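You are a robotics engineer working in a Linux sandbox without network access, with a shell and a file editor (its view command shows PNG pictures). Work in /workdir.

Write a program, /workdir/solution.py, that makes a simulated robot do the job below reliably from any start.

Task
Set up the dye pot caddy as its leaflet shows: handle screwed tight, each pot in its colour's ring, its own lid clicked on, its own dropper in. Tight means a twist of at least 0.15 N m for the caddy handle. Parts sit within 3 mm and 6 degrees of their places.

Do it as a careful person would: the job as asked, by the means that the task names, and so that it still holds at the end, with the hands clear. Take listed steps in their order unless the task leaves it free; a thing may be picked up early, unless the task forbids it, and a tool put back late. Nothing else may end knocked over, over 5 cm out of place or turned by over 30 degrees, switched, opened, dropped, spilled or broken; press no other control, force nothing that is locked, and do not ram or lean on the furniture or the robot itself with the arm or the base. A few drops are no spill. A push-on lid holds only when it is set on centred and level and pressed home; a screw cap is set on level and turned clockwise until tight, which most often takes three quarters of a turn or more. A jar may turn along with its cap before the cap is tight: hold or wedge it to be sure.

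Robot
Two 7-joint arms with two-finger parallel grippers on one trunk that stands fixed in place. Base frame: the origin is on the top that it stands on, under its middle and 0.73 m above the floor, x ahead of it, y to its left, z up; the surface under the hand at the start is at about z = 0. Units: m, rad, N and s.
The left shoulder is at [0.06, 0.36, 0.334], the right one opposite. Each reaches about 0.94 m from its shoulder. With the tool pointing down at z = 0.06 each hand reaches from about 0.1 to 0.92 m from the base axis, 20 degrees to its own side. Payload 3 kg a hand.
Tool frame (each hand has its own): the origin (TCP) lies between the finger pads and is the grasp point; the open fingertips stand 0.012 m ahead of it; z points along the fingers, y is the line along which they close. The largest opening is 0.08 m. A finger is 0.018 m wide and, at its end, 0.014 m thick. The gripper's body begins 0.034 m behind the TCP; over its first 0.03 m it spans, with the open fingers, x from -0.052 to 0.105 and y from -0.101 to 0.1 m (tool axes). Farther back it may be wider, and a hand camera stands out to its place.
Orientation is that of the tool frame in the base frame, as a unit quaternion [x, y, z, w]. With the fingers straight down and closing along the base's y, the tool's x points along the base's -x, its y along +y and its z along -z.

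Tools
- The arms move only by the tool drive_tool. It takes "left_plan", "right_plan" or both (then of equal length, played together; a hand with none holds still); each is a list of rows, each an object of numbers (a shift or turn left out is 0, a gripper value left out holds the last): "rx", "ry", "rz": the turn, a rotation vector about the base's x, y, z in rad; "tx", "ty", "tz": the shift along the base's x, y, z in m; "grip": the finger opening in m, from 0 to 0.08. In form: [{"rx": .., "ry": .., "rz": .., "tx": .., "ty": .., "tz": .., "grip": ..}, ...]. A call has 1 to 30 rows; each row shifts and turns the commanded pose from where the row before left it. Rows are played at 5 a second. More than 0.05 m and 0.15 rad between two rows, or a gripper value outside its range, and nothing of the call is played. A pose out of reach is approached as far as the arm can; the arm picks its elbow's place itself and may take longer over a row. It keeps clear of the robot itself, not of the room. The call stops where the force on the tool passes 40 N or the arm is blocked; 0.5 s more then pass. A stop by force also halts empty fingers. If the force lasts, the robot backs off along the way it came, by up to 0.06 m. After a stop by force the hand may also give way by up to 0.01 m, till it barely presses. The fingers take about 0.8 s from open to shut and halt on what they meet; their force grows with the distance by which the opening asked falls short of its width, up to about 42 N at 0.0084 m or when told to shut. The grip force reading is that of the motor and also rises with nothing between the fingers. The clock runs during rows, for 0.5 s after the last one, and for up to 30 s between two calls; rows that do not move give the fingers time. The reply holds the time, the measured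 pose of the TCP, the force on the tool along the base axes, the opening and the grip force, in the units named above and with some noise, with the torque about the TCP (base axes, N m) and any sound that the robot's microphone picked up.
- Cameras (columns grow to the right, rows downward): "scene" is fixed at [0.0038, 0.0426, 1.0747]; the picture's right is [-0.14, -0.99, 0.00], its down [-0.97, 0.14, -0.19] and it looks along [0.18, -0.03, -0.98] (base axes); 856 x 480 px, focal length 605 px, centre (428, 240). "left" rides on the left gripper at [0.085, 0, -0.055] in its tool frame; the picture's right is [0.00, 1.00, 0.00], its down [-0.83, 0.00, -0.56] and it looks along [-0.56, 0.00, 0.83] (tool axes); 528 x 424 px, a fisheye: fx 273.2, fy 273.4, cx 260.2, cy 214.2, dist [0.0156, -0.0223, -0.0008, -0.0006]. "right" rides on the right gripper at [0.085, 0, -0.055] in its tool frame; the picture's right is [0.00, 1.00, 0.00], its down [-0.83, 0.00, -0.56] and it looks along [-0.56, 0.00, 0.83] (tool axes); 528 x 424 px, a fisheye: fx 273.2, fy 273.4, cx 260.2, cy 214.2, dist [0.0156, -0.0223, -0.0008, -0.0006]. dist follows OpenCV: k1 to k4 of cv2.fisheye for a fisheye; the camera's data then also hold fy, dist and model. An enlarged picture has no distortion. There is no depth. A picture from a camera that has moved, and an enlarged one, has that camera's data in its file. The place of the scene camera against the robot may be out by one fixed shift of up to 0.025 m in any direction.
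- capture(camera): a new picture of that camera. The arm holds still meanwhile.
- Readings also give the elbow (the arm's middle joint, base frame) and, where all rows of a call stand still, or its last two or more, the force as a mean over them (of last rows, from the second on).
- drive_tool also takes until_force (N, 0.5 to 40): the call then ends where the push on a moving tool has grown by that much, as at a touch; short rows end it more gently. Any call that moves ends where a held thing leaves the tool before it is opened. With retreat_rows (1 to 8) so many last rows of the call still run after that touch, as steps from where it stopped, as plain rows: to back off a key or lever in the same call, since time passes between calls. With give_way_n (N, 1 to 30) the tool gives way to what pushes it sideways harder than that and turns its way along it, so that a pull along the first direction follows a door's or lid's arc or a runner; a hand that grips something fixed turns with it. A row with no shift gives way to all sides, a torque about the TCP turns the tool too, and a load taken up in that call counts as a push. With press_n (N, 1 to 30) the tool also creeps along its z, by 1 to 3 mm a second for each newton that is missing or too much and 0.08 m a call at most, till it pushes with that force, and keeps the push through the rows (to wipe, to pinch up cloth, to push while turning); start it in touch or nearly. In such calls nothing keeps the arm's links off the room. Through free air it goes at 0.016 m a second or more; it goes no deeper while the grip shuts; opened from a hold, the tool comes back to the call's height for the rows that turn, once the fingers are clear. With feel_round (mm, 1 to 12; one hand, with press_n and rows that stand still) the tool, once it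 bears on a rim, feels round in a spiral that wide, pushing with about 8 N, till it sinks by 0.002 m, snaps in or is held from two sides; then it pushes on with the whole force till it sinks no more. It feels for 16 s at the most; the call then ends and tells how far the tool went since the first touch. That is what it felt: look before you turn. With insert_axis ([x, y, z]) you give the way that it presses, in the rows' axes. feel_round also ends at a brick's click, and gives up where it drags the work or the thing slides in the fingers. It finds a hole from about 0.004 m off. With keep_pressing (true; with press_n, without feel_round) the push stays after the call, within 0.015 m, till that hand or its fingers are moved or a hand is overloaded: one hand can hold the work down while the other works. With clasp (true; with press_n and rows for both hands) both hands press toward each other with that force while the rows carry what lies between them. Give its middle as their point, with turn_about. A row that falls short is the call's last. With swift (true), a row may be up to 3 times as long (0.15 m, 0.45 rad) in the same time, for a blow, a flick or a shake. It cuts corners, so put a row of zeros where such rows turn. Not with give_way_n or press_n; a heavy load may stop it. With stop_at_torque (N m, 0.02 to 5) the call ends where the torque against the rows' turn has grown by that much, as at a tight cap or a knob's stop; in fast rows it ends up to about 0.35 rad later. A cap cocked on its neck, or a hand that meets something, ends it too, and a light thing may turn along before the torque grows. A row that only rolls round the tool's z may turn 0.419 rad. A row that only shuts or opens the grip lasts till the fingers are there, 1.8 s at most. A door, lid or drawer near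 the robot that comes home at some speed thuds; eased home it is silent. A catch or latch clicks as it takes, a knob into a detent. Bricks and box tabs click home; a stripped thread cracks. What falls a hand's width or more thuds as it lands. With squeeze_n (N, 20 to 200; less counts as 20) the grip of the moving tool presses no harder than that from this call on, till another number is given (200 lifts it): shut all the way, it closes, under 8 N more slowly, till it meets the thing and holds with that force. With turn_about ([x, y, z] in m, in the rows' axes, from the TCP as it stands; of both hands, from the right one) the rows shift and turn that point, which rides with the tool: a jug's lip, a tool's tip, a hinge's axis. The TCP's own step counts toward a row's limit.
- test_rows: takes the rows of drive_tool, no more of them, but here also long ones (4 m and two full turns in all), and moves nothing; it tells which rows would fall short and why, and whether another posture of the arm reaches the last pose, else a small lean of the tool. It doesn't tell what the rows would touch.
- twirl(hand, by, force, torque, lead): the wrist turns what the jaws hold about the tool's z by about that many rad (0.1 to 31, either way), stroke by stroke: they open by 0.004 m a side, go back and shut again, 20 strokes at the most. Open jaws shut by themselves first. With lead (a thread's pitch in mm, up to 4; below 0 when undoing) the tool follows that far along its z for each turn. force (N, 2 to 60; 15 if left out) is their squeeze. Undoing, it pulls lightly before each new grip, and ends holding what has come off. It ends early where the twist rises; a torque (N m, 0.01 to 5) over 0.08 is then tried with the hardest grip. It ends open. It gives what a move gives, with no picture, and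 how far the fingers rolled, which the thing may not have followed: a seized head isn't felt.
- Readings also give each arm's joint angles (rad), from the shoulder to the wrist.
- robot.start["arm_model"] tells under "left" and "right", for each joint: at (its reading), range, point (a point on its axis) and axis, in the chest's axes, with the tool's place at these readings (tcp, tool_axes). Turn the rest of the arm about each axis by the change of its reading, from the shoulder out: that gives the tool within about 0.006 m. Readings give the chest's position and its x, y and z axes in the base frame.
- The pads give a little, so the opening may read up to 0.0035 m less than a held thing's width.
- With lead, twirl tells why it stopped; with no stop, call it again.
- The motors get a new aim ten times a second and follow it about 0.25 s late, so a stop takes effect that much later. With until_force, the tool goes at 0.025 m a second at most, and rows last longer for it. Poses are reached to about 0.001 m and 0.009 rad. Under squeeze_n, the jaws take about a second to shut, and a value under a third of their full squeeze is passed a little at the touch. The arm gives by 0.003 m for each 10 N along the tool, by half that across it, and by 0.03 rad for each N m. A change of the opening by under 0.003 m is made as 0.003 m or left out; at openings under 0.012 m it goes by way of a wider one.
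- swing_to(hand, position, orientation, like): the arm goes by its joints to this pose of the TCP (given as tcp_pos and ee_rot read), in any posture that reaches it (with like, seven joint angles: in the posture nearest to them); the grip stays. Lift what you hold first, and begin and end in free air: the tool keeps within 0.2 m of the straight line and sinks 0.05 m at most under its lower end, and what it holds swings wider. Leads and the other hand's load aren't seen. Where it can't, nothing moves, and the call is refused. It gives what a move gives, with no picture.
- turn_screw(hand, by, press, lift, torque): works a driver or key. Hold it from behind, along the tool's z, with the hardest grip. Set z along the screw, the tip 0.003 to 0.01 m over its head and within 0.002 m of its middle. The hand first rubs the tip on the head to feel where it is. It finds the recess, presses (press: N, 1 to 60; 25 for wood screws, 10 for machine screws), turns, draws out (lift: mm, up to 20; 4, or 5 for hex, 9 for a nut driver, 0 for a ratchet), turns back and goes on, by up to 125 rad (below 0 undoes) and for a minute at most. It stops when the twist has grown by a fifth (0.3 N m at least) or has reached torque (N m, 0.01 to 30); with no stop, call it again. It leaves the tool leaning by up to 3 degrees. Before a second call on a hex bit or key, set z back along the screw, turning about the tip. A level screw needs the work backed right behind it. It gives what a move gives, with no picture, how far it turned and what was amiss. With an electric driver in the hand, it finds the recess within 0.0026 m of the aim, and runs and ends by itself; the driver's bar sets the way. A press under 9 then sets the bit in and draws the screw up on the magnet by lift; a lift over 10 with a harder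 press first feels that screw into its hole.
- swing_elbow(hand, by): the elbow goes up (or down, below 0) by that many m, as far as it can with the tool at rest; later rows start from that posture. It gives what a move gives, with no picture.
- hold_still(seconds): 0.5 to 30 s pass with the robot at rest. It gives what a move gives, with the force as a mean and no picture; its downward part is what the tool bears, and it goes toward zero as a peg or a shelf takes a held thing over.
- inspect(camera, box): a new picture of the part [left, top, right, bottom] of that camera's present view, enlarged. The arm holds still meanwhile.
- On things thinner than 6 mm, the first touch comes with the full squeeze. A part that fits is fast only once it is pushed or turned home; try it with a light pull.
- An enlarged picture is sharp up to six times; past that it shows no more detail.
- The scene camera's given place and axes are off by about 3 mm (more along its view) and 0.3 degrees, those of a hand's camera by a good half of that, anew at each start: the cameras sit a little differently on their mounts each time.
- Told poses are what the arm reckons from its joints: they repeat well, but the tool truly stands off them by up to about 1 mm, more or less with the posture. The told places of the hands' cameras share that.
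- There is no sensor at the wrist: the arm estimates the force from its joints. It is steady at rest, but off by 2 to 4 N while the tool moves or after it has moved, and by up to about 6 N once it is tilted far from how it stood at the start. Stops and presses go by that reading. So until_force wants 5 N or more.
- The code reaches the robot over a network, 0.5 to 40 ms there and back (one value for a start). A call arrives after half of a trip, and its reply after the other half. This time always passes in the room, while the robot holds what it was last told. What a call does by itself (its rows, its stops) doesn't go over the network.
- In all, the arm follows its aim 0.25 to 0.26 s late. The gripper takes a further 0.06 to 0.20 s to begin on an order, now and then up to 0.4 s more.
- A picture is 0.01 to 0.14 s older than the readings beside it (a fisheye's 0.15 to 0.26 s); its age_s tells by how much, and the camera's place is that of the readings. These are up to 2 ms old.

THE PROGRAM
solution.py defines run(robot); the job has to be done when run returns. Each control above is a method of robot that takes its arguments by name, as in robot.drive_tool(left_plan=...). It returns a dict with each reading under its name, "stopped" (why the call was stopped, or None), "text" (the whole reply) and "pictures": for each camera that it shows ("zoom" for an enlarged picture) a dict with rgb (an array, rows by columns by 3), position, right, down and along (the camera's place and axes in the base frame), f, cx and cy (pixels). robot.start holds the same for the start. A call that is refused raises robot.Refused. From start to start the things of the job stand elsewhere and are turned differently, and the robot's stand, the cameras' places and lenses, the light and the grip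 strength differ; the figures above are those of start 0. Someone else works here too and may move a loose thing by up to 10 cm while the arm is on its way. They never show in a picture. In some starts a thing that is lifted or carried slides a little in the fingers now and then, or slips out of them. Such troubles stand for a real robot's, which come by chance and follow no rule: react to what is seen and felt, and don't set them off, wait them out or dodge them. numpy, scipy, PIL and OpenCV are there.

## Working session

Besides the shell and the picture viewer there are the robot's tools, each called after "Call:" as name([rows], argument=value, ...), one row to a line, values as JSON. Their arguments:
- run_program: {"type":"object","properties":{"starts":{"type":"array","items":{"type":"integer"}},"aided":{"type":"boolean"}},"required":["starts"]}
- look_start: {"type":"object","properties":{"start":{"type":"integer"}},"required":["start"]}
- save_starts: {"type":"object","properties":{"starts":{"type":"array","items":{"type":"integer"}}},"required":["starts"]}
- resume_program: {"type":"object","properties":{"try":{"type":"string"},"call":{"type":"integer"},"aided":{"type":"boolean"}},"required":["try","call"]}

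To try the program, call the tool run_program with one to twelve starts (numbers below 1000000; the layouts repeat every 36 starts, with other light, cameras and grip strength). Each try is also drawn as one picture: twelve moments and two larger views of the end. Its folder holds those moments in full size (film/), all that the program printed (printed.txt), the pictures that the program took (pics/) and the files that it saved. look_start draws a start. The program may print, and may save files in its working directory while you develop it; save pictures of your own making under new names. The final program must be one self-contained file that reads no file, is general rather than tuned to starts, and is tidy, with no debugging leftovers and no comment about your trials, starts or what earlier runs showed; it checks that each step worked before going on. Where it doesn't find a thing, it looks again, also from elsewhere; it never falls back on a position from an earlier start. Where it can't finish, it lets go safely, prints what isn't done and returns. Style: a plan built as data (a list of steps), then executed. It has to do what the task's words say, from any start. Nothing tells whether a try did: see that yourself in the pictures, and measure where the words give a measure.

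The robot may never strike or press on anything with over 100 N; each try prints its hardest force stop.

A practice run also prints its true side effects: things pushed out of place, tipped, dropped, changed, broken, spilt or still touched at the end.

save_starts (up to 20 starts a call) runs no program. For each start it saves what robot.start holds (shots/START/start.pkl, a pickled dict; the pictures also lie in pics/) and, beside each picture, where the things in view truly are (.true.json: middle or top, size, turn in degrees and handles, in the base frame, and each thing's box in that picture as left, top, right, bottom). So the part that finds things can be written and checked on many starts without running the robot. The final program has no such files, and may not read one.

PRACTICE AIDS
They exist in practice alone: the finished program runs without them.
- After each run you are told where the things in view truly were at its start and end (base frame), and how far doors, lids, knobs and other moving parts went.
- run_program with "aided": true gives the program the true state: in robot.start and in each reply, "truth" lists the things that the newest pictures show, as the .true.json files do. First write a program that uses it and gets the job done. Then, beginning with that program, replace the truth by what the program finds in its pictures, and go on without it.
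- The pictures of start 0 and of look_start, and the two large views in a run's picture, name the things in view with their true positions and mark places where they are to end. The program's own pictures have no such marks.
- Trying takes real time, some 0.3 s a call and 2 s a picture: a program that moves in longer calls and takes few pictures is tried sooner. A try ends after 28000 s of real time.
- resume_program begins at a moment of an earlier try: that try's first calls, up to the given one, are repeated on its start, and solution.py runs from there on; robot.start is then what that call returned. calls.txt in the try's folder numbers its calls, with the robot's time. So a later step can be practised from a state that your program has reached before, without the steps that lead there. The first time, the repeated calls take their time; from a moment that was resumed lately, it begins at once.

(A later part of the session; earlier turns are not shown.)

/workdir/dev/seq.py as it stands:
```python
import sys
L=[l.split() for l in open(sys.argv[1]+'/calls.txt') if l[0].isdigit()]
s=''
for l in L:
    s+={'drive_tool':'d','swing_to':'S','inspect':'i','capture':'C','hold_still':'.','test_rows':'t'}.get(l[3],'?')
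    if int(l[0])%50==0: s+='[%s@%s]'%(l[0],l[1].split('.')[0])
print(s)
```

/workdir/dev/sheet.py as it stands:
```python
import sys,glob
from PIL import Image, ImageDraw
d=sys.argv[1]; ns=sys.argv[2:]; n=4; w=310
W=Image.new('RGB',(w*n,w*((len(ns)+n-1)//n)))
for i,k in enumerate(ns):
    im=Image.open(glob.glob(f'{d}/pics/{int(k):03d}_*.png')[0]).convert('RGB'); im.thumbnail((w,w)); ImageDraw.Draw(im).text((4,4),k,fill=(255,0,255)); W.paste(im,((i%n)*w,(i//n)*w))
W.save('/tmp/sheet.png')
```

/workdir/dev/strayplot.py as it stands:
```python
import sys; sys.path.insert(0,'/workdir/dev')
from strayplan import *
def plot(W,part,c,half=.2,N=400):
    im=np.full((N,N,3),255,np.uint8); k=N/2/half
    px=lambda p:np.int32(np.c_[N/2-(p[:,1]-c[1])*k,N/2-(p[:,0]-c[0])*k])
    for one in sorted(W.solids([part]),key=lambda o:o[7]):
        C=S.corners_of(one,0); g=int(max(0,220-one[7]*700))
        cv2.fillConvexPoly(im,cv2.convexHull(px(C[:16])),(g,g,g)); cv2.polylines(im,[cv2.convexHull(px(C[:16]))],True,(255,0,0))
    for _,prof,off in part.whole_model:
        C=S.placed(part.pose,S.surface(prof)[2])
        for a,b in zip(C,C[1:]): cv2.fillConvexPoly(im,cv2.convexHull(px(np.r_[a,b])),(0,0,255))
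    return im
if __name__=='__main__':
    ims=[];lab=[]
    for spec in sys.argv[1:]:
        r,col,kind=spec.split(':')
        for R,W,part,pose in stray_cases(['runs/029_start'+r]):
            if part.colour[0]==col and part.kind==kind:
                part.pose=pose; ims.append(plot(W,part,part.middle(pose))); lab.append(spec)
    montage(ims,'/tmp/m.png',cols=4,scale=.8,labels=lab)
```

View /workdir/runs/045_start419/film.png

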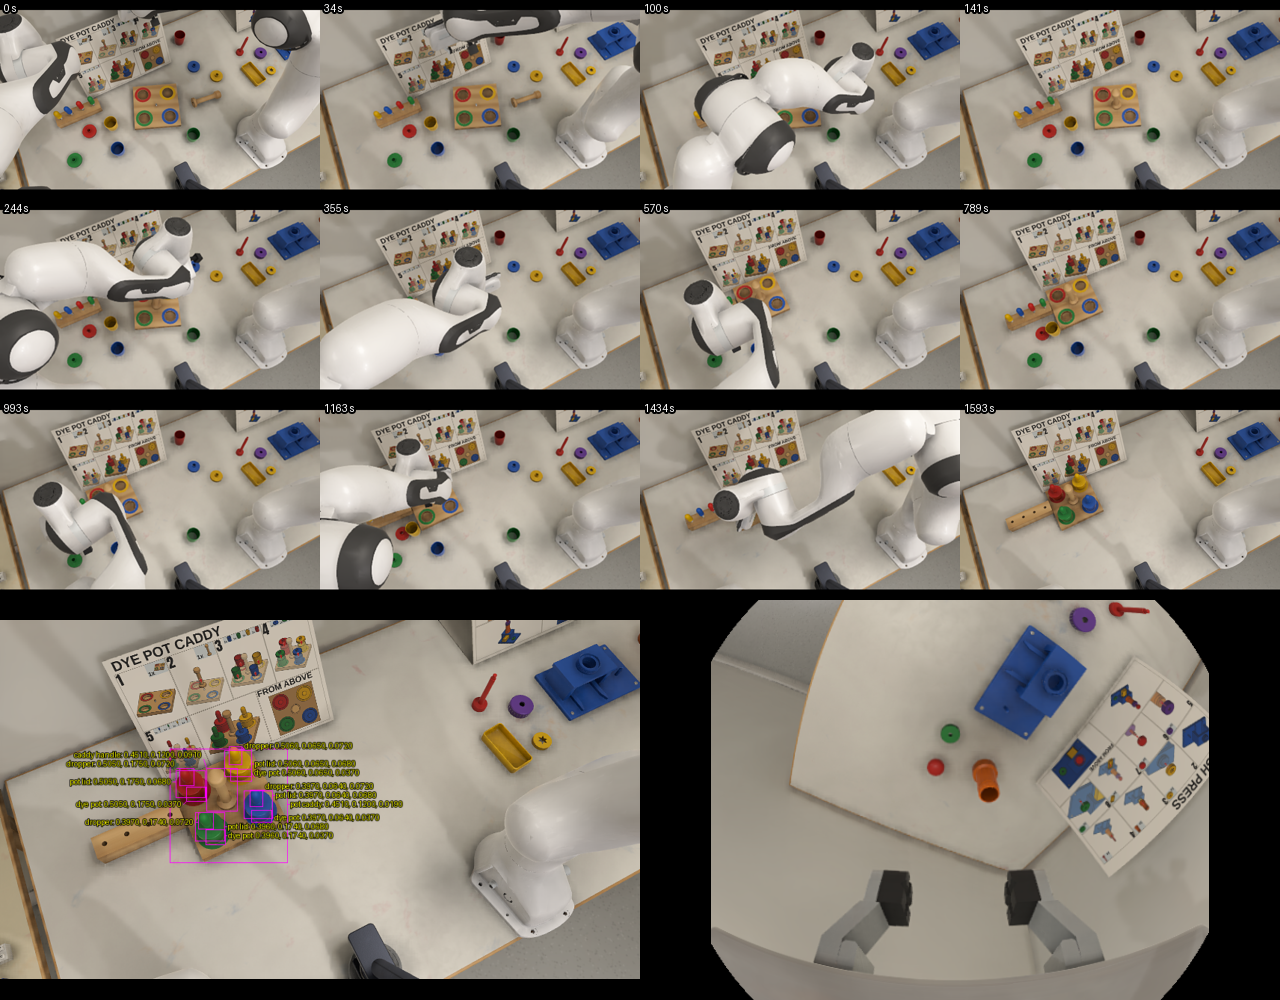

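View /workdir/runs/045_start415/film.png

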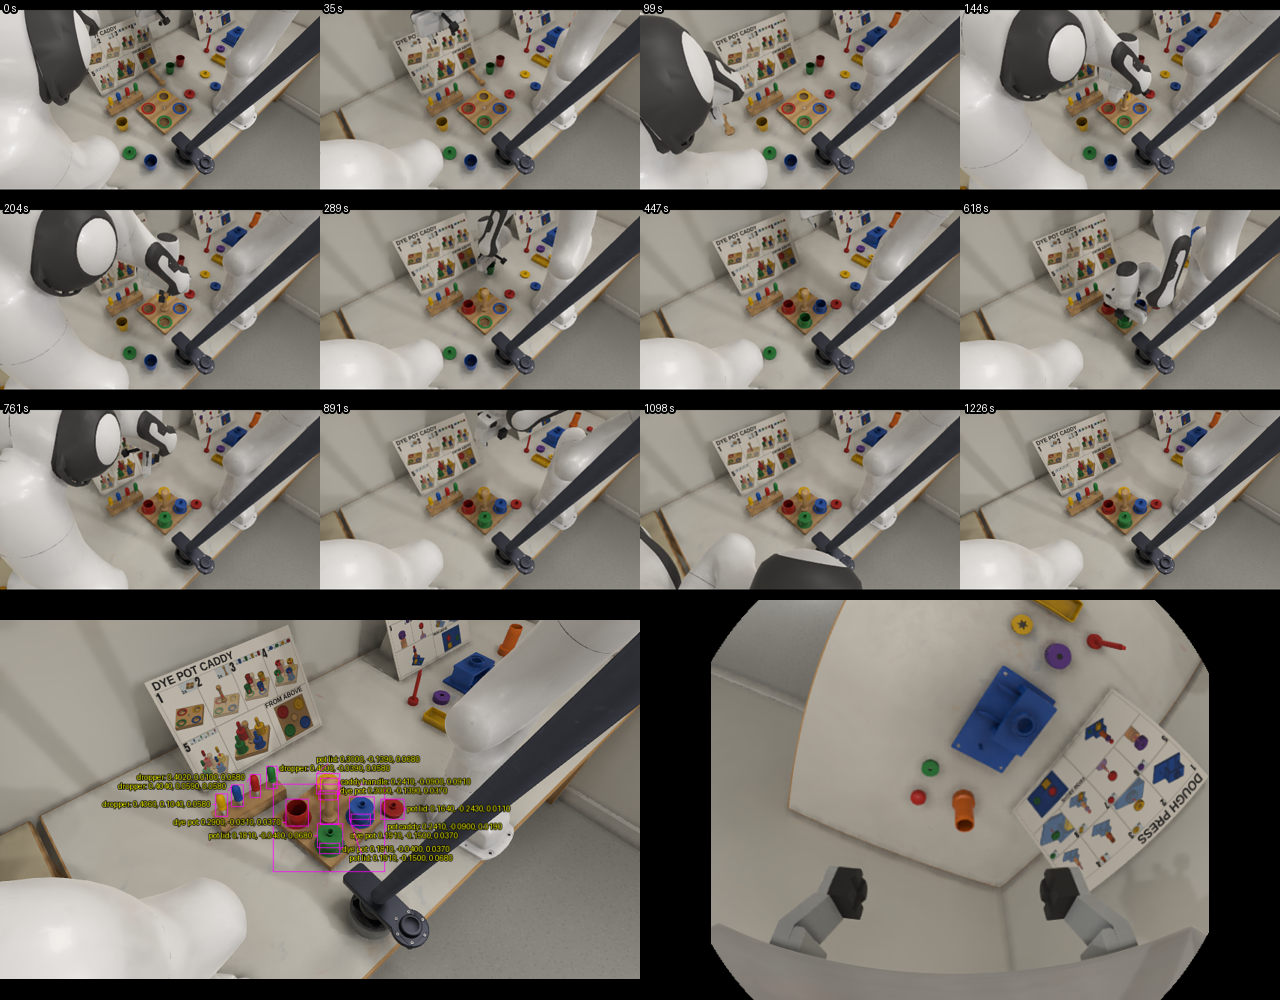

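```bash
cd /workdir; python dev/sheet.py runs/045_start419 88 99 100 171 173 175 178 180 184 187 189 398 400 402 404 406 409 412 415 417 ; awk '$1>=76 && $1<=90' runs/045_start419/calls.txt | tr '\n' ';'; cat dev/fake.py | head -60; cat dev/case.py | head -40
```

```text
76 110.9 s drive_tool;77 112.6 s drive_tool;78 114.1 s drive_tool;79 115.4 s swing_to;80 115.4 s test_rows;81 116.4 s hold_still;82 116.4 s capture;83 116.5 s inspect;84 116.7 s inspect;85 118.2 s drive_tool;86 119.2 s drive_tool;87 120.7 s hold_still;88 122.2 s drive_tool;89 123.6 s drive_tool;90 124.7 s drive_tool;# kinematic dry run of the planner on true layouts
import sys,time,pickle; sys.path.insert(0,'/workdir/dev')
from off import *
from scipy.spatial.transform import Rotation
S=load()
EXTRA={3:[('lid',.185,-.352)],9:[('lid',.078,-.195)],11:[('lid',.208,-.444)],15:[('pot',.08,.099),('lid',.151,-.082)],19:[('pot',.072,.132)]}
OTHERS=pickle.load(open('/workdir/dev/others.pkl','rb'))
def true_world(s,W):
    T=things(s); rng=np.random.default_rng(s)
    g=lambda n:[t for t in T if t['name']==n]
    c=g('pot caddy')[0]; W.caddy=S.pose_of([*c['centre'][:2],0],S.about_z(np.radians(c['yaw'])))
    l=g('dye pot caddy leaflet')[0]; W.leaflet=S.pose_of([l['centre'][0]-.0965,l['centre'][1],0])
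    h=g('caddy handle')[0]; a=np.radians(h['yaw'])
    W.handle.pose=S.pose_of([*(np.array(h['centre'][:2])),0],S.about_z(a))@list(W.handle.rests())[1][0]
    for kind,n in (('pot','dye pot'),('lid','pot lid'),('dropper','dropper')):
        pts=[t['centre'][:2] for t in g(n)]+[e[1:] for e in EXTRA.get(s,[]) if e[0]==kind]
        for col,p in zip(rng.permutation(S.COLOURS),pts):
            part=W.part(kind,str(col)); part.pose=S.pose_of([*p,part.spec.stands])
    b=g('dropper block')[0]; W.block=S.solid(b['centre'],.04,np.array(b['size'][:2])/2,yaw=np.radians(b['yaw']))
    W.others=OTHERS.get(s) or [S.tent(S.pose_of(W.leaflet[:3,3]+[0,sd*.95,0]),.4) for sd in (1,-1)]
class FakeArms(S.Arms):
    def __init__(s,start):
        s.q={h:np.array(start[h+'_joint angles']) for h in S.HANDS}; s.g={h:.08 for h in S.HANDS}; s.heard=[]; s.log=[]; s.way=0; s.job=None
    def tool(s,h): return S.link_poses(h,s.q[h])[6,0]
    def joints(s,h): return s.q[h]
    def gap(s,h): return s.g[h]
    def push(s,h): return 0
    def call(s,n,**k): return {'stopped':None}
    def drive(s,h,rows,**o):
        T=s.tool(h)
        for r in rows:
            T=S.pose_of(T[:3,3]+[r.get(k,0) for k in('tx','ty','tz')],S.turn_by([r.get(k,0) for k in('rx','ry','rz')])@T[:3,:3])
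            q,ok=S.follow(h,s.q[h][None],T[None]); s.q[h]=q[0]
            if not ok[0]: s.log.append('short')
            if 'grip' in r: s.g[h]=r['grip'] or (s.job.last.width if s.job.last else 0)
        if 'stop_at_torque' in o: return 'torque'
    def swing(s,h,q): s.way+=np.abs(q-s.q[h]).max(); s.q[h]=q; s.log.append('s')
    def picture(s,h,of=None): return None
class FakeJob(S.Job):
    def survey(s):
        s.look_round(S.VIEWS); s.fresh=True
        for p in s.world.parts:
            if p.kind=='lid' and p.astray and p.pose is not None and p.pose[2,3]>.05: p.pose=S.pose_of(p.pose[:3,3]*[1,1,0])
    def check_surroundings(s): pass
    def look_at(s,p,either_way=False): return 0
    def look_in_hand(s): pass
    def look_at_caddy(s,*a): pass
    def check_home(s,p): return True
    def look_at_place(s,p): return s.world.place_of(p)
    def seat(s,p,place,feel_round): s.lower(place,p.spec.entry-p.spec.seat); return True
    def height_over(s,place):
        h=super().height_over(place); return h
    def take_stance(s,o):
        r=super().take_stance(o)
        if r: s.last=r.grasp or s.last; s.worst=max(s.worst,r.cost)
        else: s.notes.append('NONE')
        return r
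    def take(s,part,o):
        super().take(part,o); T=s.tool; s.notes.append(('' if part is s.cur else part.kind+':')+'%s%+.0f'%(s.hand[0],np.degrees(np.arctan2(T[2,0],-T[2,2])))+('R%.0f'%np.degrees(np.arcsin(T[2,1])) if abs(T[2,1])>.05 else ''))
def saved_world(f):
import sys; sys.path.insert(0,'/workdir/dev')
from strayplot import *
CASES={'350':('runs/038_start350','world389.pkl','pot','yellow'),'343':('runs/037_start343','world390.pkl','pot','blue')}
def case(k):
    R,f,kind,col=CASES[k]; W=saved_world(R+'/'+f); return R,W,W.part(kind,col)
if __name__=='__main__':
    ims=[]
    for k in sys.argv[1:]:
        R,W,part=case(k); pose=part.pose; ims.append(plot(W,part,part.middle(pose))); print(k,'axis',pose[:3,2].round(2))
        plan(R,W,part,pose,k)
    montage(ims,'/tmp/m.png',cols=4,scale=1,labels=sys.argv[1:])
```

View /tmp/sheet.png

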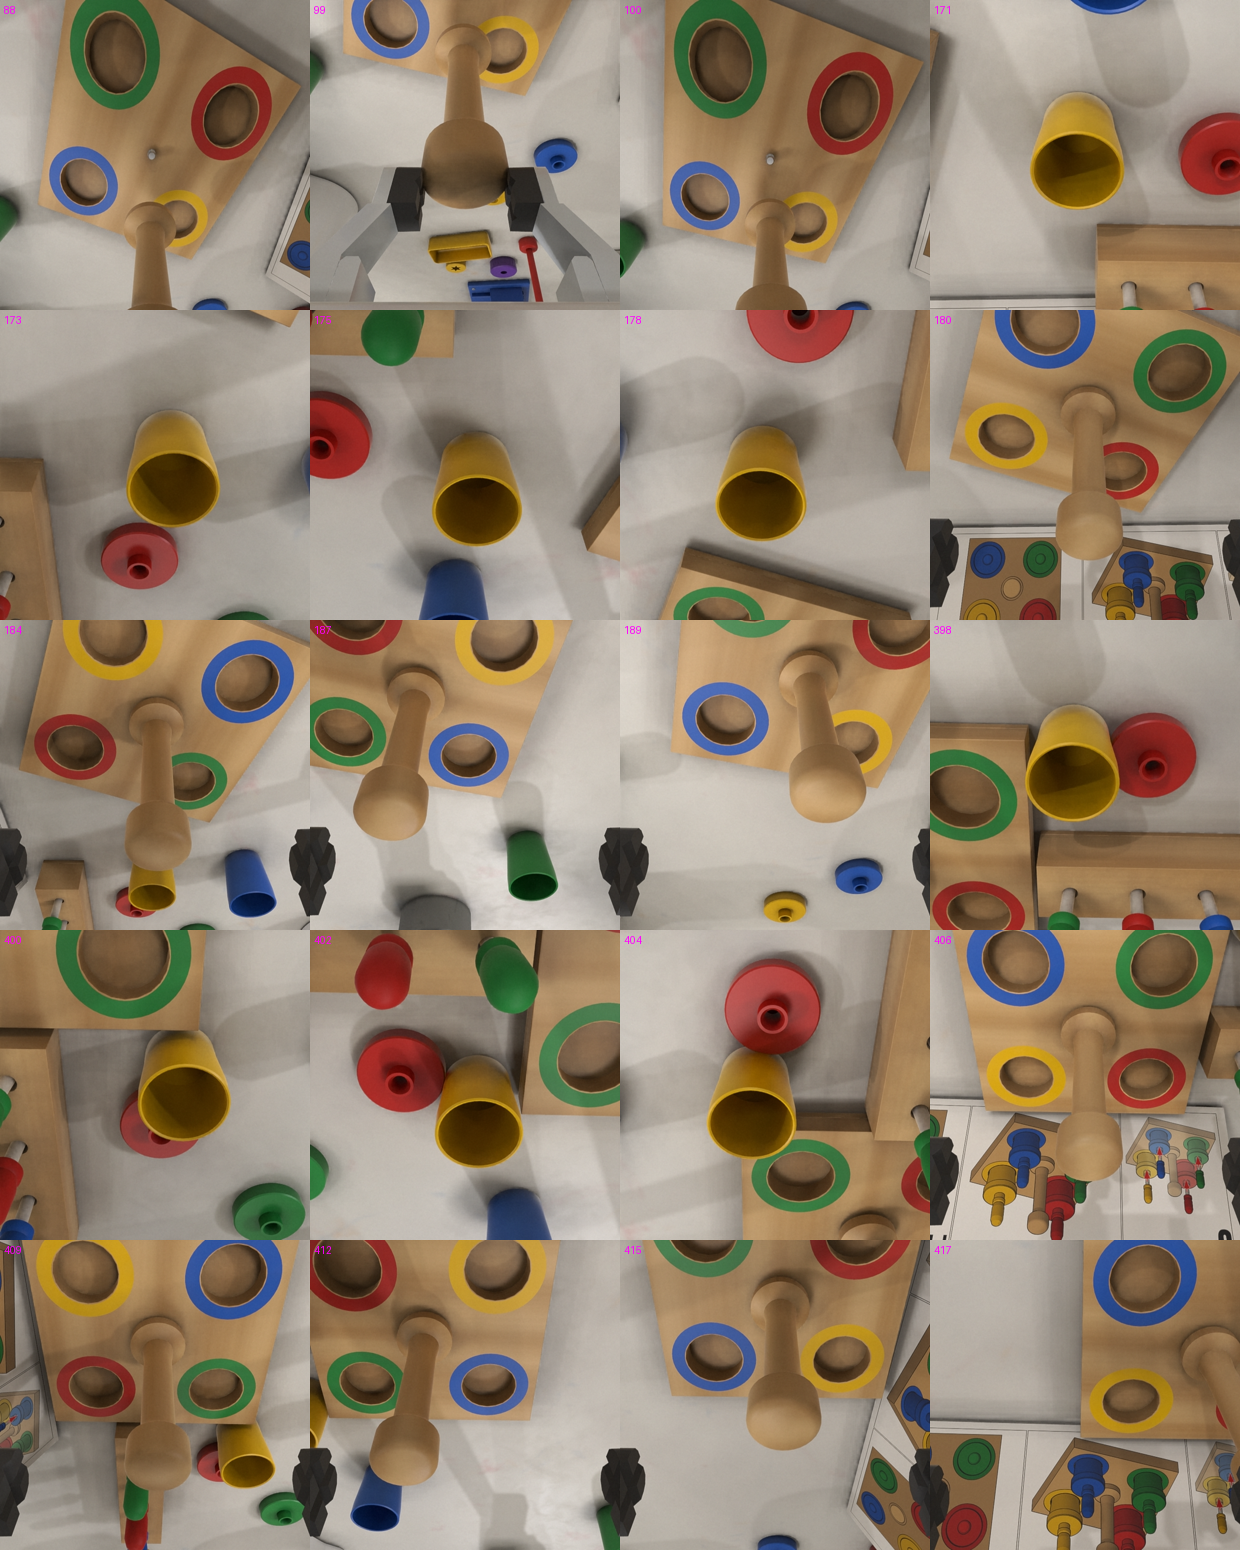

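```bash
cd /workdir
sed -n 60,90p dev/fake.py; cat dev/off.py; cat dev/why.py; cat dev/strayplot.py | head -40; cat runs/045_start419/pics/111_left.json; python dev/sheet.py runs/045_start414 $(ls runs/045_start414/pics/*zoom.png | tail -24 | xargs -n1 basename | cut -d_ -f1 | awk 'NR%6==0')
```

```text
def saved_world(f):
    d=pickle.load(open(f,'rb')); W=S.World()
    for p,(pose,home) in zip(W.parts,d['parts']): p.pose,p.home=pose,home
    W.caddy,W.leaflet,W.block,W.others=d['caddy'],d['leaflet'],d['block'],d['others']; return W
def dry(s,W=None):
    start=pickle.load(open(f'/workdir/shots/{s%36}/start.pkl','rb'))
    class R: pass
    R.start=start; job=FakeJob(R); job.arms=FakeArms(start); job.arms.job=job; job.notes=[]; job.worst=0
    t0=time.time(); out=[]
    job.start()
    if W is None: true_world(s,job.world)
    else: job.world=W
    for part in job.world.parts:
        job.cur=part; job.notes=[]
        if part.pose is None: out.append('?'); part.home=True; continue
        p0=part.pose[:2,3].round(2)
        try: job.fit_part(part); out.append(','.join(job.notes))
        except S.Trouble as e:
            out.append(f'[{part} {p0}: {job.notes} {e}]'); part.home=True; job.hold=None; job.way_out=None
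            job.arms.q={h:S.PARKED.copy() for h in S.HANDS}
    job.finish()
    print(s,*out,'| swings',job.arms.log.count('s'),'short',job.arms.log.count('short'),'way %.0f'%job.arms.way,'worst %.1f'%job.worst,'t %.0f'%(time.time()-t0),flush=True)
if __name__=='__main__':
    for s in sys.argv[1:]:
        if s.isdigit(): dry(int(s))
        else: dry(int(s.split('start')[1].strip('/')),saved_world(sorted(glob.glob(s+'/world*.pkl'))[0]))
# offline helpers: load parts as one module + survey pictures
import glob, json, sys, types, cv2, numpy as np
sys.path.insert(0,'/workdir/dev')
from layouts import things
from montage import montage
def load(upto='99'):
    m=types.ModuleType('sol'); sys.modules['sol']=m
    src=''.join(open(f).read() for f in sorted(glob.glob('/workdir/dev/parts/*.py')) if f.split('/')[-1][:2]<=upto)
    open('/tmp/sol_src.py','w').write(src); exec(compile(src,'/tmp/sol_src.py','exec'),m.__dict__); return m
def raw(f):
    d=json.load(open(f[:-4]+'.json')); d['rgb']=cv2.imread(f)[...,::-1].copy(); return d
CAMAX=np.array([[0,1,0],[-.8255,0,-.5644],[-.5644,0,.8255]])
def tool_of(S,d):
    A=np.array([d['right'],d['down'],d['along']]); R=A.T@CAMAX; return S.pose_of(np.array(d['position'])-R@[.085,0,-.055],R)
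def picture(S,f,hand=None,gap=.08,**k):
    hand=hand or ('left' if 'left' in f.split('/')[-1] else 'right'); d=raw(f)
    p=S.Picture(d,S.white_of(raw('/'.join(f.split('/')[:-1])+f'/000_{hand}.png')['rgb']),tool_of(S,d),gap,**k); p.rgb=d['rgb']; return p
SURV=(0,1,3,7,9,10,11,13,15,19,21,29)
def survey(S,s): return [picture(S,f) for f in sorted(glob.glob(f'/workdir/runs/013_start{s}/pics/*.png')) if '000_' not in f]
def draw(S,p,items,scale=1):
    im=cv2.resize(p.rgb[...,::-1].copy(),None,fx=scale,fy=scale,interpolation=cv2.INTER_CUBIC)
    for model,pose in items:
        for c,X,N in S.outline(p,model,pose):
            for u in p.project(X): cv2.circle(im,tuple(np.int32(((u+.5)*scale-.5)*16)),int(16*max(.6,.4*scale)),(255,0,255),-1,cv2.LINE_AA,4)
    return im
def calibrated(S,f,hand=None,gap=.08):
    hand=hand or ('left' if 'left' in f.split('/')[-1] else 'right')
    return picture(S,f,hand,gap,mount=S.mount_of(picture(S,'/'.join(f.split('/')[:-1])+f'/000_{hand}.png')))
def survey(S,s): return [calibrated(S,f) for f in sorted(glob.glob(f'/workdir/runs/013_start{s}/pics/*.png')) if '000_' not in f]
import pickle
class Try:
    """pictures of a try by the call number of log.txt, with the world as it was known then"""
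    def __init__(s,S,R):
        s.S=S; s.R=R=glob.glob(f'/workdir/runs/{R}*')[0]; meta=pickle.load(open(R+'/pics.pkl','rb'))
        files=[f for f in sorted(glob.glob(R+'/pics/*.png'),key=lambda f:int(f.split('/')[-1].split('_')[0])) if '/000_' not in f]
        s.meta={m['n']:dict(m,file=f) for m,f in zip(meta,files)}
        for h in ('left','right'):
            ms=[m for m in s.meta.values() if m['hand']==h]
            if ms and np.abs(ms[0]['eye']).max()<.02:
                d=json.load(open(ms[0]['file'][:-4]+'.json')); mount=S.placed(np.linalg.inv(ms[0]['tool']),d['position'])+ms[0]['eye']
                for m in ms: m['old']=S.placed(np.linalg.inv(m['tool']),json.load(open(m['file'][:-4]+'.json'))['position'])+m['eye']; m['eye']=mount
    def pic(s,n,old=False):
        m=s.meta[n]; d=raw(m['file']); p=s.S.Picture(d,m['white'],m['tool'],m['gap'],m['old' if old else 'eye']); p.rgb=d['rgb']; return p
    def world(s,n):
        m=s.meta[n]; W=s.S.World()
        for p,(pose,home) in zip(W.parts,m['parts']): p.pose,p.home=pose,home
        W.caddy,W.leaflet,W.block,W.others=m['caddy'],m['leaflet'],m['block'],m['others']; return W
import sys; sys.path.insert(0,'/workdir/dev')
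from fake import *
def job_for(r):
    s=int(r.split('start')[1].strip('/'))
    start=pickle.load(open(f'/workdir/shots/{s%36}/start.pkl','rb'))
    class R: pass
    R.start=start; job=FakeJob(R); job.arms=FakeArms(start); job.arms.job=job; job.notes=[]; job.worst=0
    job.world=saved_world(sorted(glob.glob(r+'/world*.pkl'))[0]); job.arms.q={h:S.PARKED.copy() for h in S.HANDS}
    return job
def best(job,part,hand,tools,opening):
    room=job.room(hand,opening,[part]); out=[]
    hc=room.of_hand(tools)
    for T,c in zip(tools,hc):
        if c<-.03: continue
        q=S.postures(hand,T)
        if len(q):
            q=q[::3]; a=room.of_arm(q); k=np.argmax(a); out.append((a[k],c,np.degrees(S.heading(T[:,1]))-90,q[k]))
    return hc.max(),sorted(out,key=lambda o:-o[0])
if __name__=='__main__':
    np.set_printoptions(precision=2,suppress=True)
    job=job_for(sys.argv[1]); part=job.world.part(sys.argv[2],sys.argv[3])
    for p in job.world.parts:
        if p is part or p.kind==part.kind: break
        p.home=True
    for g in S.grasps(part):
        for hand in S.HANDS:
            hc,o=best(job,part,hand,g.tools,g.opening); T=g.tools[0]
            if o: print(hand[0],'tilt %.0f pen %.1f h %.3f'%(np.degrees(np.arctan2(T[2,0],-T[2,2])),g.penalty,(np.linalg.inv(part.pose)@T)[2,3]),'handmax %.3f'%hc,'n ik',len(o),'best arm %.3f hand %.3f yaw %.0f'%o[0][:3],o[0][3],'stances',len(job.picking(part,hand,g)))
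import sys; sys.path.insert(0,'/workdir/dev')
from strayplan import *
def plot(W,part,c,half=.2,N=400):
    im=np.full((N,N,3),255,np.uint8); k=N/2/half
    px=lambda p:np.int32(np.c_[N/2-(p[:,1]-c[1])*k,N/2-(p[:,0]-c[0])*k])
    for one in sorted(W.solids([part]),key=lambda o:o[7]):
        C=S.corners_of(one,0); g=int(max(0,220-one[7]*700))
        cv2.fillConvexPoly(im,cv2.convexHull(px(C[:16])),(g,g,g)); cv2.polylines(im,[cv2.convexHull(px(C[:16]))],True,(255,0,0))
    for _,prof,off in part.whole_model:
        C=S.placed(part.pose,S.surface(prof)[2])
        for a,b in zip(C,C[1:]): cv2.fillConvexPoly(im,cv2.convexHull(px(np.r_[a,b])),(0,0,255))
    return im
if __name__=='__main__':
    ims=[];lab=[]
    for spec in sys.argv[1:]:
        r,col,kind=spec.split(':')
        for R,W,part,pose in stray_cases(['runs/029_start'+r]):
            if part.colour[0]==col and part.kind==kind:
                part.pose=pose; ims.append(plot(W,part,part.middle(pose))); lab.append(spec)
    montage(ims,'/tmp/m.png',cols=4,scale=.8,labels=lab)
{"position": [0.3468, 0.5388, 0.4066], "right": [-0.0012, 1.0, 0.0037], "down": [0.9871, 0.0006, 0.16], "along": [0.16, 0.0039, -0.9871], "f": 273.2, "cx": 260.2, "cy": 214.2, "fy": 273.4, "dist": [0.0156, -0.0223, -0.0008, -0.0006], "model": "fisheye", "age_s": 0.249}
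```

View /tmp/sheet.png

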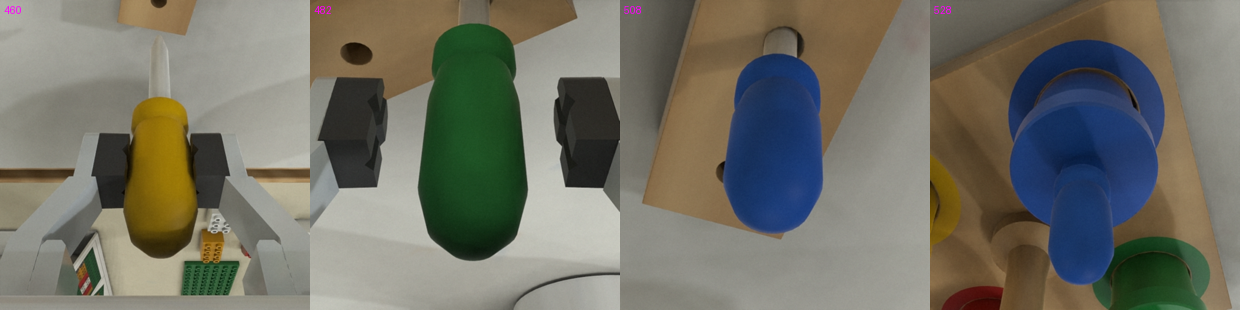

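```bash
cd /workdir && ls runs/045_start414/pics | sed -n 1,400p | awk -F_ '$1>=462 && $1<=482' | tr '\n' ' '; wc -l dev/parts/*.py
```

```text
465_right.json 465_right.png 466_zoom.json 466_zoom.png 467_zoom.json 467_zoom.png 469_zoom.json 469_zoom.png 474_zoom.json 474_zoom.png 478_right.json 478_right.png 479_zoom.json 479_zoom.png 482_zoom.json 482_zoom.png   118 dev/parts/10_head.py
  127 dev/parts/20_things.py
  342 dev/parts/30_vision.py
  244 dev/parts/40_world.py
  163 dev/parts/50_body.py
  326 dev/parts/60_motion.py
  590 dev/parts/70_job.py
   55 dev/parts/80_plan.py
 1965 total
```

```bash
cd /workdir && cat dev/parts/40_world.py
```

```text
# -------------------------------------------------------------------------- what stands on the table

def solid(centre, top, half=(0., 0.), radius=0., yaw=0., taper=0.):
    """A rounded box that stands on the table; with taper it narrows upward like a tent."""
    return [centre[0], centre[1], np.cos(yaw), np.sin(yaw), *half, radius, top, taper]


def distance_to(solids, points):
    """The distance from each point to the nearest solid, below 0 inside one."""
    x, y, cos, sin, half_u, half_v, radius, top, taper = np.array(solids, np.float32).T
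    points = np.asarray(points, np.float32)
    dx, dy, z = points[..., :1] - x, points[..., 1:2] - y, points[..., 2:]
    u = (np.abs(dx * cos + dy * sin) - half_u + taper * z) / np.hypot(1, taper)
    v = np.abs(dy * cos - dx * sin) - half_v
    side = np.hypot(np.maximum(u, 0), np.maximum(v, 0)) + np.minimum(np.maximum(u, v), 0) - radius
    over = z - top
    return (np.hypot(np.maximum(side, 0), np.maximum(over, 0)) + np.minimum(np.maximum(side, over), 0)).min(-1)


def corners_of(one, margin):
    x, y, cos, sin, half_u, half_v, radius, top, taper = one
    rim = ROUND[1::3]
    flats = [(np.sign(rim) * [half_u - taper * z, half_v] + rim * (radius + margin), z) for z in (0, top + margin)]
    return np.concatenate([np.c_[flat @ [[cos, sin], [-sin, cos]] + [x, y], np.full(len(rim), z)] for flat, z in flats])


def solid_of(part, pose):
    ends = placed(pose, [[0, 0, 0], [0, 0, part.spec.height]])
    radius = part.spec.radius if part.kind != 'handle' or lies(pose) else .019
    top = ends[:, 2].max() + radius * np.sin(lean_of(pose))
    return solid(ends.mean(0), top, (length((ends[1] - ends[0])[:2]) / 2, 0), radius, heading(ends[1] - ends[0]))


def tent(front, half):
    depth = LEAFLET_TOP * np.tan(LEAFLET_LEAN)
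    return solid(placed(front, [depth, 0, 0]), LEAFLET_TOP, (depth, half), .003, heading(front[:, 0]),
                 np.tan(LEAFLET_LEAN))


def accounted_for(picture, known, margin=.008):
    """The pixels that the known solids may cover."""
    mask = np.zeros(picture.size[::-1], np.uint8)
    for corners in (corners_of(one, margin) for one in known):
        if picture.shows(np.r_[corners, [corners.mean(0)]]).any():
            picture.paint(mask, corners)
    return mask


def strange_pixels(picture, accounted, colours):
    """The pixels of these colours that are not accounted for."""
    strange = np.uint8(np.max([picture.maps[colour] for colour in colours], 0) > .5) & ~accounted
    return cv2.morphologyEx(strange, cv2.MORPH_OPEN, np.ones((3, 3)))


def taken_up(pictures, known, palettes, points):
    """For each set of colours: which points lie on strange pixels in most pictures, and on bare ones in no near one."""
    votes, views = np.zeros((len(palettes), *points.shape[:-1])), 0
    for picture in pictures:
        accounted, pixels = accounted_for(picture, known), picture.project(points).reshape(len(points), -1, 2)
        shown, near = picture.shows(points), length(points - picture.eye) < .6
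        plain = shown & near & (picture.sample(accounted, pixels).reshape(shown.shape) == 0)
        views += shown
        for vote, colours in zip(votes, palettes):
            strange = cv2.dilate(strange_pixels(picture, accounted, colours), np.ones((5, 5)))
            vote += np.where(picture.sample(strange, pixels).reshape(shown.shape), shown, plain * -len(pictures))
    return votes > .7 * views


class World:
    """Where the parts, the caddy, the leaflet and all other things are."""

    def __init__(self):
        self.handle = Part('handle', 'wood')
        self.parts = [self.handle] + [Part(kind, colour) for kind in ('pot', 'lid', 'dropper') for colour in COLOURS]
        self.caddy = self.leaflet = self.block = None
        self.others = [solid((.4, 0), .15, (.4, 1.2)), solid((.65, 0), .28, (.22, 1.2))]    # till they are seen
        self.strangers = []                 # the same, as seen before anything fell

    def part(self, kind, colour):
        return next(part for part in self.parts if (part.kind, part.colour) == (kind, colour))

    def caddy_model(self, colours=COLOURS):
        return [(colour, stack(part.kind for part in self.parts if part.home and part.colour == colour),
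                 pose_of([*RINGS[colour], 0])) for colour in colours]

    def place_of(self, part):
        """The pose of a part when it is home."""
        return self.caddy @ pose_of([*RINGS.get(part.colour, (0, 0)), part.spec.seat])

    def located(self, but=()):
        """The parts whose poses are known, each with its pose."""
        return [(part, self.place_of(part) if part.home else part.pose) for part in self.parts
                if part not in but and (part.home or part.pose is not None)]

    def board(self):
        return solid(self.caddy[:, 3], BOARD_TOP, (BOARD_HALF, BOARD_HALF), yaw=heading(self.caddy[:, 0]))

    def known(self, but=()):
        solids = [solid_of(part, pose) for part, pose in self.located(but)]
        if self.caddy is not None:
            solids.append(self.board())
        if self.leaflet is not None:
            solids.append(tent(self.leaflet, LEAFLET_HALF))
        return solids

    def solids(self, but=()):
        wall = None if self.leaflet is None else solid((self.leaflet[0, 3] + LEAFLET_TO_WALL + .5, 0), 2., (.5, 2.))
        return self.known(but) + self.others + ROBOT_STAND + [one for one in (self.block, wall) if one]

    def under(self, part):
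        """The parts that are home in the same ring."""
        return [one for one in self.parts if one.home and one.colour == part.colour and one is not part]

    def sighting(self, pictures, part):
        """How much better the pictures bear out a ring with this part on it than without it."""
        before, scores = part.home, []
        for part.home in (True, False):
            model = self.caddy_model([part.colour])
            poses = [fit([one], model, self.caddy, [.001, .001, .0003, 0, 0, 0], (.003, .0015)) for one in pictures]
            scores.append([agreement(one, model, pose, .0009) for one, pose in zip(pictures, poses)])
        part.home = before
        return np.mean(np.subtract(*scores))

    def read(self, pictures):
        """Find everything anew in pictures of the whole table. Gives the parts that were not found."""
        def best(found, earlier):
            weight, pose = max(found, key=lambda one: one[0], default=(0, None))
            return pose if weight > .15 else earlier

        def open_to_parts(pose):
            point = pose[:3, 3] * [1, 1, 0]
            return -.2 < point[0] < .8 and abs(point[1]) < .8 and distance_to(closed, point) > 0

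        self.leaflet = best(search(pictures, LEAFLET, np.eye(4), lambda pose: pose[0, 0] > .7), self.leaflet)
        closed = ROBOT_STAND[:1] + ([] if self.leaflet is None else [tent(self.leaflet, LEAFLET_HALF)])
        self.caddy = best(search(pictures, self.caddy_model(), np.eye(4), open_to_parts), self.caddy)
        loose = [part for part in self.parts if not part.home]
        if self.caddy is None or self.leaflet is None:
            return loose
        for part in loose:
            part.pose = None
        closed = self.known()
        found = [(weight * likely, pose, part) for part in loose for rest, likely in part.rests()
                 for weight, pose in search(pictures, part.model, rest, open_to_parts)]
        for weight, pose, part in sorted(found, key=lambda one: -one[0]):
            if weight > .15 and part.pose is None and distance_to(self.known(), part.middle(pose)) > .004:
                part.pose = pose
        waiting = [part.pose[:2, 3] for part in loose if part.spec.tube and part.pose is not None and not part.lying]
        if len(waiting) == len(COLOURS):
            centre, sides, angle = cv2.minAreaRect(np.float32(waiting))
            self.block = solid(centre, BLOCK_TOP, np.array(sides) / 2 + BLOCK_RIM, yaw=angle * DEG)
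        return [part for part in loose if part.pose is None]

    def read_others(self, pictures):
        """Find all that does not belong to the job."""
        self.others = self.leaflets_beside(pictures)
        self.others += self.clutter(pictures)
        self.strangers = self.strangers or self.others

    def leaflets_beside(self, pictures):
        """Tents for the leaflets of other jobs, which stand in one row with ours."""
        tents = []
        for side in (1, -1):
            across, height = np.meshgrid(side * np.arange(LEAFLET_HALF + .06, .9, .01), np.arange(.03, .22, .01))
            points = self.leaflet[:3, 3] + np.stack([height * np.tan(LEAFLET_LEAN), across, height], -1)
            drawn = np.flatnonzero(taken_up(pictures, self.known(), [COLOURS], points)[0].sum(0) > 1)
            edge = across[0, drawn[0] if len(drawn) else -1] - side * LEAFLET_MARGIN
            tents.append(tent(pose_of(self.leaflet[:3, 3] + [0, edge + side * .4, 0]), .4))
        return tents

    def clutter(self, pictures):
        """Boxes round all other coloured things."""
        step, known, boxes = .006, self.known() + self.others, []
        grid = np.stack(np.meshgrid(np.arange(0, .7, step), np.arange(-.8, .8, step), np.arange(.015, .14, .012),
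                                    indexing='ij'), -1)
        for taken in taken_up(pictures, known, [(colour,) for colour in COLOURS + ('other',)], grid):
            tops = (taken * grid[..., 2]).max(-1)
            for level in (.01, .045, .08):
                count, labels = cv2.connectedComponents(np.uint8(tops > level))
                for cells in (labels == label for label in range(1, count)):
                    if taken[cells].sum() > 5:
                        centre, sides, angle = cv2.minAreaRect(np.float32(grid[..., 0, :2][cells]))
                        top = tops[cells].max() + .012 if level > .07 else min(tops[cells].max() + .012, level + .04)
                        boxes.append(solid(centre, top, np.array(sides) / 2, step / 2, angle * DEG))
        return boxes

    def clues(self, picture, part, on_board=False):
        """For each pixel, from -1 to 1, how it speaks against or for a fallen part on its ray."""
        wooden = [self.board()] + [self.block] * bool(self.block)
        alike = accounted_for(picture, [tent(self.leaflet, LEAFLET_HALF)] + self.strangers)
        hiding = accounted_for(picture, wooden[on_board:] + ROBOT_STAND, 0)
        if part is self.handle:
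            alike |= accounted_for(picture, wooden, .002)
            for ring, (radius, value) in itertools.product(RINGS.values(), ((.034, 0), (.028, 1))):
                for mask in (alike, hiding):
                    picture.paint(mask, placed(self.caddy, [[*rim, BOARD_TOP] for rim in ring + ROUND * radius]), value)
        else:
            alike |= picture.silhouette(self.caddy_model([part.colour]), self.caddy)
        for other, pose in self.located([part]):
            (alike if other.colour == part.colour else hiding)[picture.silhouette(other.whole_model, pose) > 0] = 1
        alike, colour = cv2.dilate(alike, np.ones((3, 3))), picture.maps[part.colour]
        shown = picture.shows(picture.on_level(np.indices(picture.size).T, .02))
        return (colour * (1 - alike) - (1 - colour) * (1 - (alike | hiding))) * shown

    def whereabouts(self, pictures, part):
        """Points at which a fallen part may be, the most likely first."""
        grid = np.stack(np.meshgrid(np.arange(-.1, .72, .008), self.leaflet[1, 3] + np.arange(-.52, .52, .008),
                                    np.arange(.01, .12, .008)), -1)
        votes = sum(picture.sample(self.clues(picture, part), picture.project(grid.reshape(len(grid), -1, 3)))
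                    for picture in pictures)
        heaps = uniform_filter(np.maximum(votes, 0).reshape(grid.shape[:3]) ** 2, 3)
        points = [] if part.pose is None else [part.middle(part.pose)]
        for _ in range(2):
            near = length(grid - grid[heaps == heaps.max()][0]) < part.spec.height / 2 + .02
            points.append(np.average(grid[near], 0, heaps[near] ** 2 + 1e-9))
            heaps[near] = 0
        points.insert(-1, part.middle(self.place_of(part)))
        return [point for k, point in enumerate(points) if all(length(point - other) > .04 for other in points[:k])]

    def trace(self, pictures, close, part, point):
        """The pose of a fallen part near a point, however it has come to rest, and the weight of the evidence."""
        def weight(pose):
            rays = rays_near(close, clues[-len(close):], part.middle(pose), size, 20000)
            share = clues_met(spec, pose[None, :3, 3], pose[None, :3, 2], rays)[0] / 20000 * 4 * size ** 2 / area
            signs = [agreement(picture, part.model, pose, .001) + (part.kind == 'lid' and hole_seen(picture, pose))
                     for picture in close]
            return (share + np.mean(signs)) * (.7 if spec.tube and lean_of(pose) > 135 * DEG else 1)

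        spec, on_board = part.spec, bool(distance_to([self.board()], point * [1, 1, 0]) < -.005)
        size, area = spec.height / 2 + .025, max(2 * np.trapezoid(*np.array(spec.profile).T), np.pi * spec.radius ** 2)
        clues = [self.clues(picture, part, on_board) for picture in pictures + close]
        found = list(likely_poses(pictures + close, clues, part, point))
        found += [fit(close, part.model, pose, [.001] * 3 + [.03] * 3, (.003, .0015), part.middle(pose))
                  for pose in found]
        expected = [self.place_of(part)]
        if part.pose is not None:
            expected.append(fit(close, part.model, part.pose, [.003, .003, .0003, 0, 0, .05], CLOSE_REACHES[1:]))
        return max([(weight(pose), pose) for pose in found] + [(1.1 * weight(pose), pose) for pose in expected],
                   key=lambda one: one[0])

    def settle(self, part, pose):
        """Take note of where a fallen part is. It may have fallen into its place, but a lid needs its click."""
        part.home = part.kind in ('pot', 'dropper') and part.agree(pose, self.place_of(part))
        part.pose, part.astray = (None, False) if part.home else (pose, True)
```

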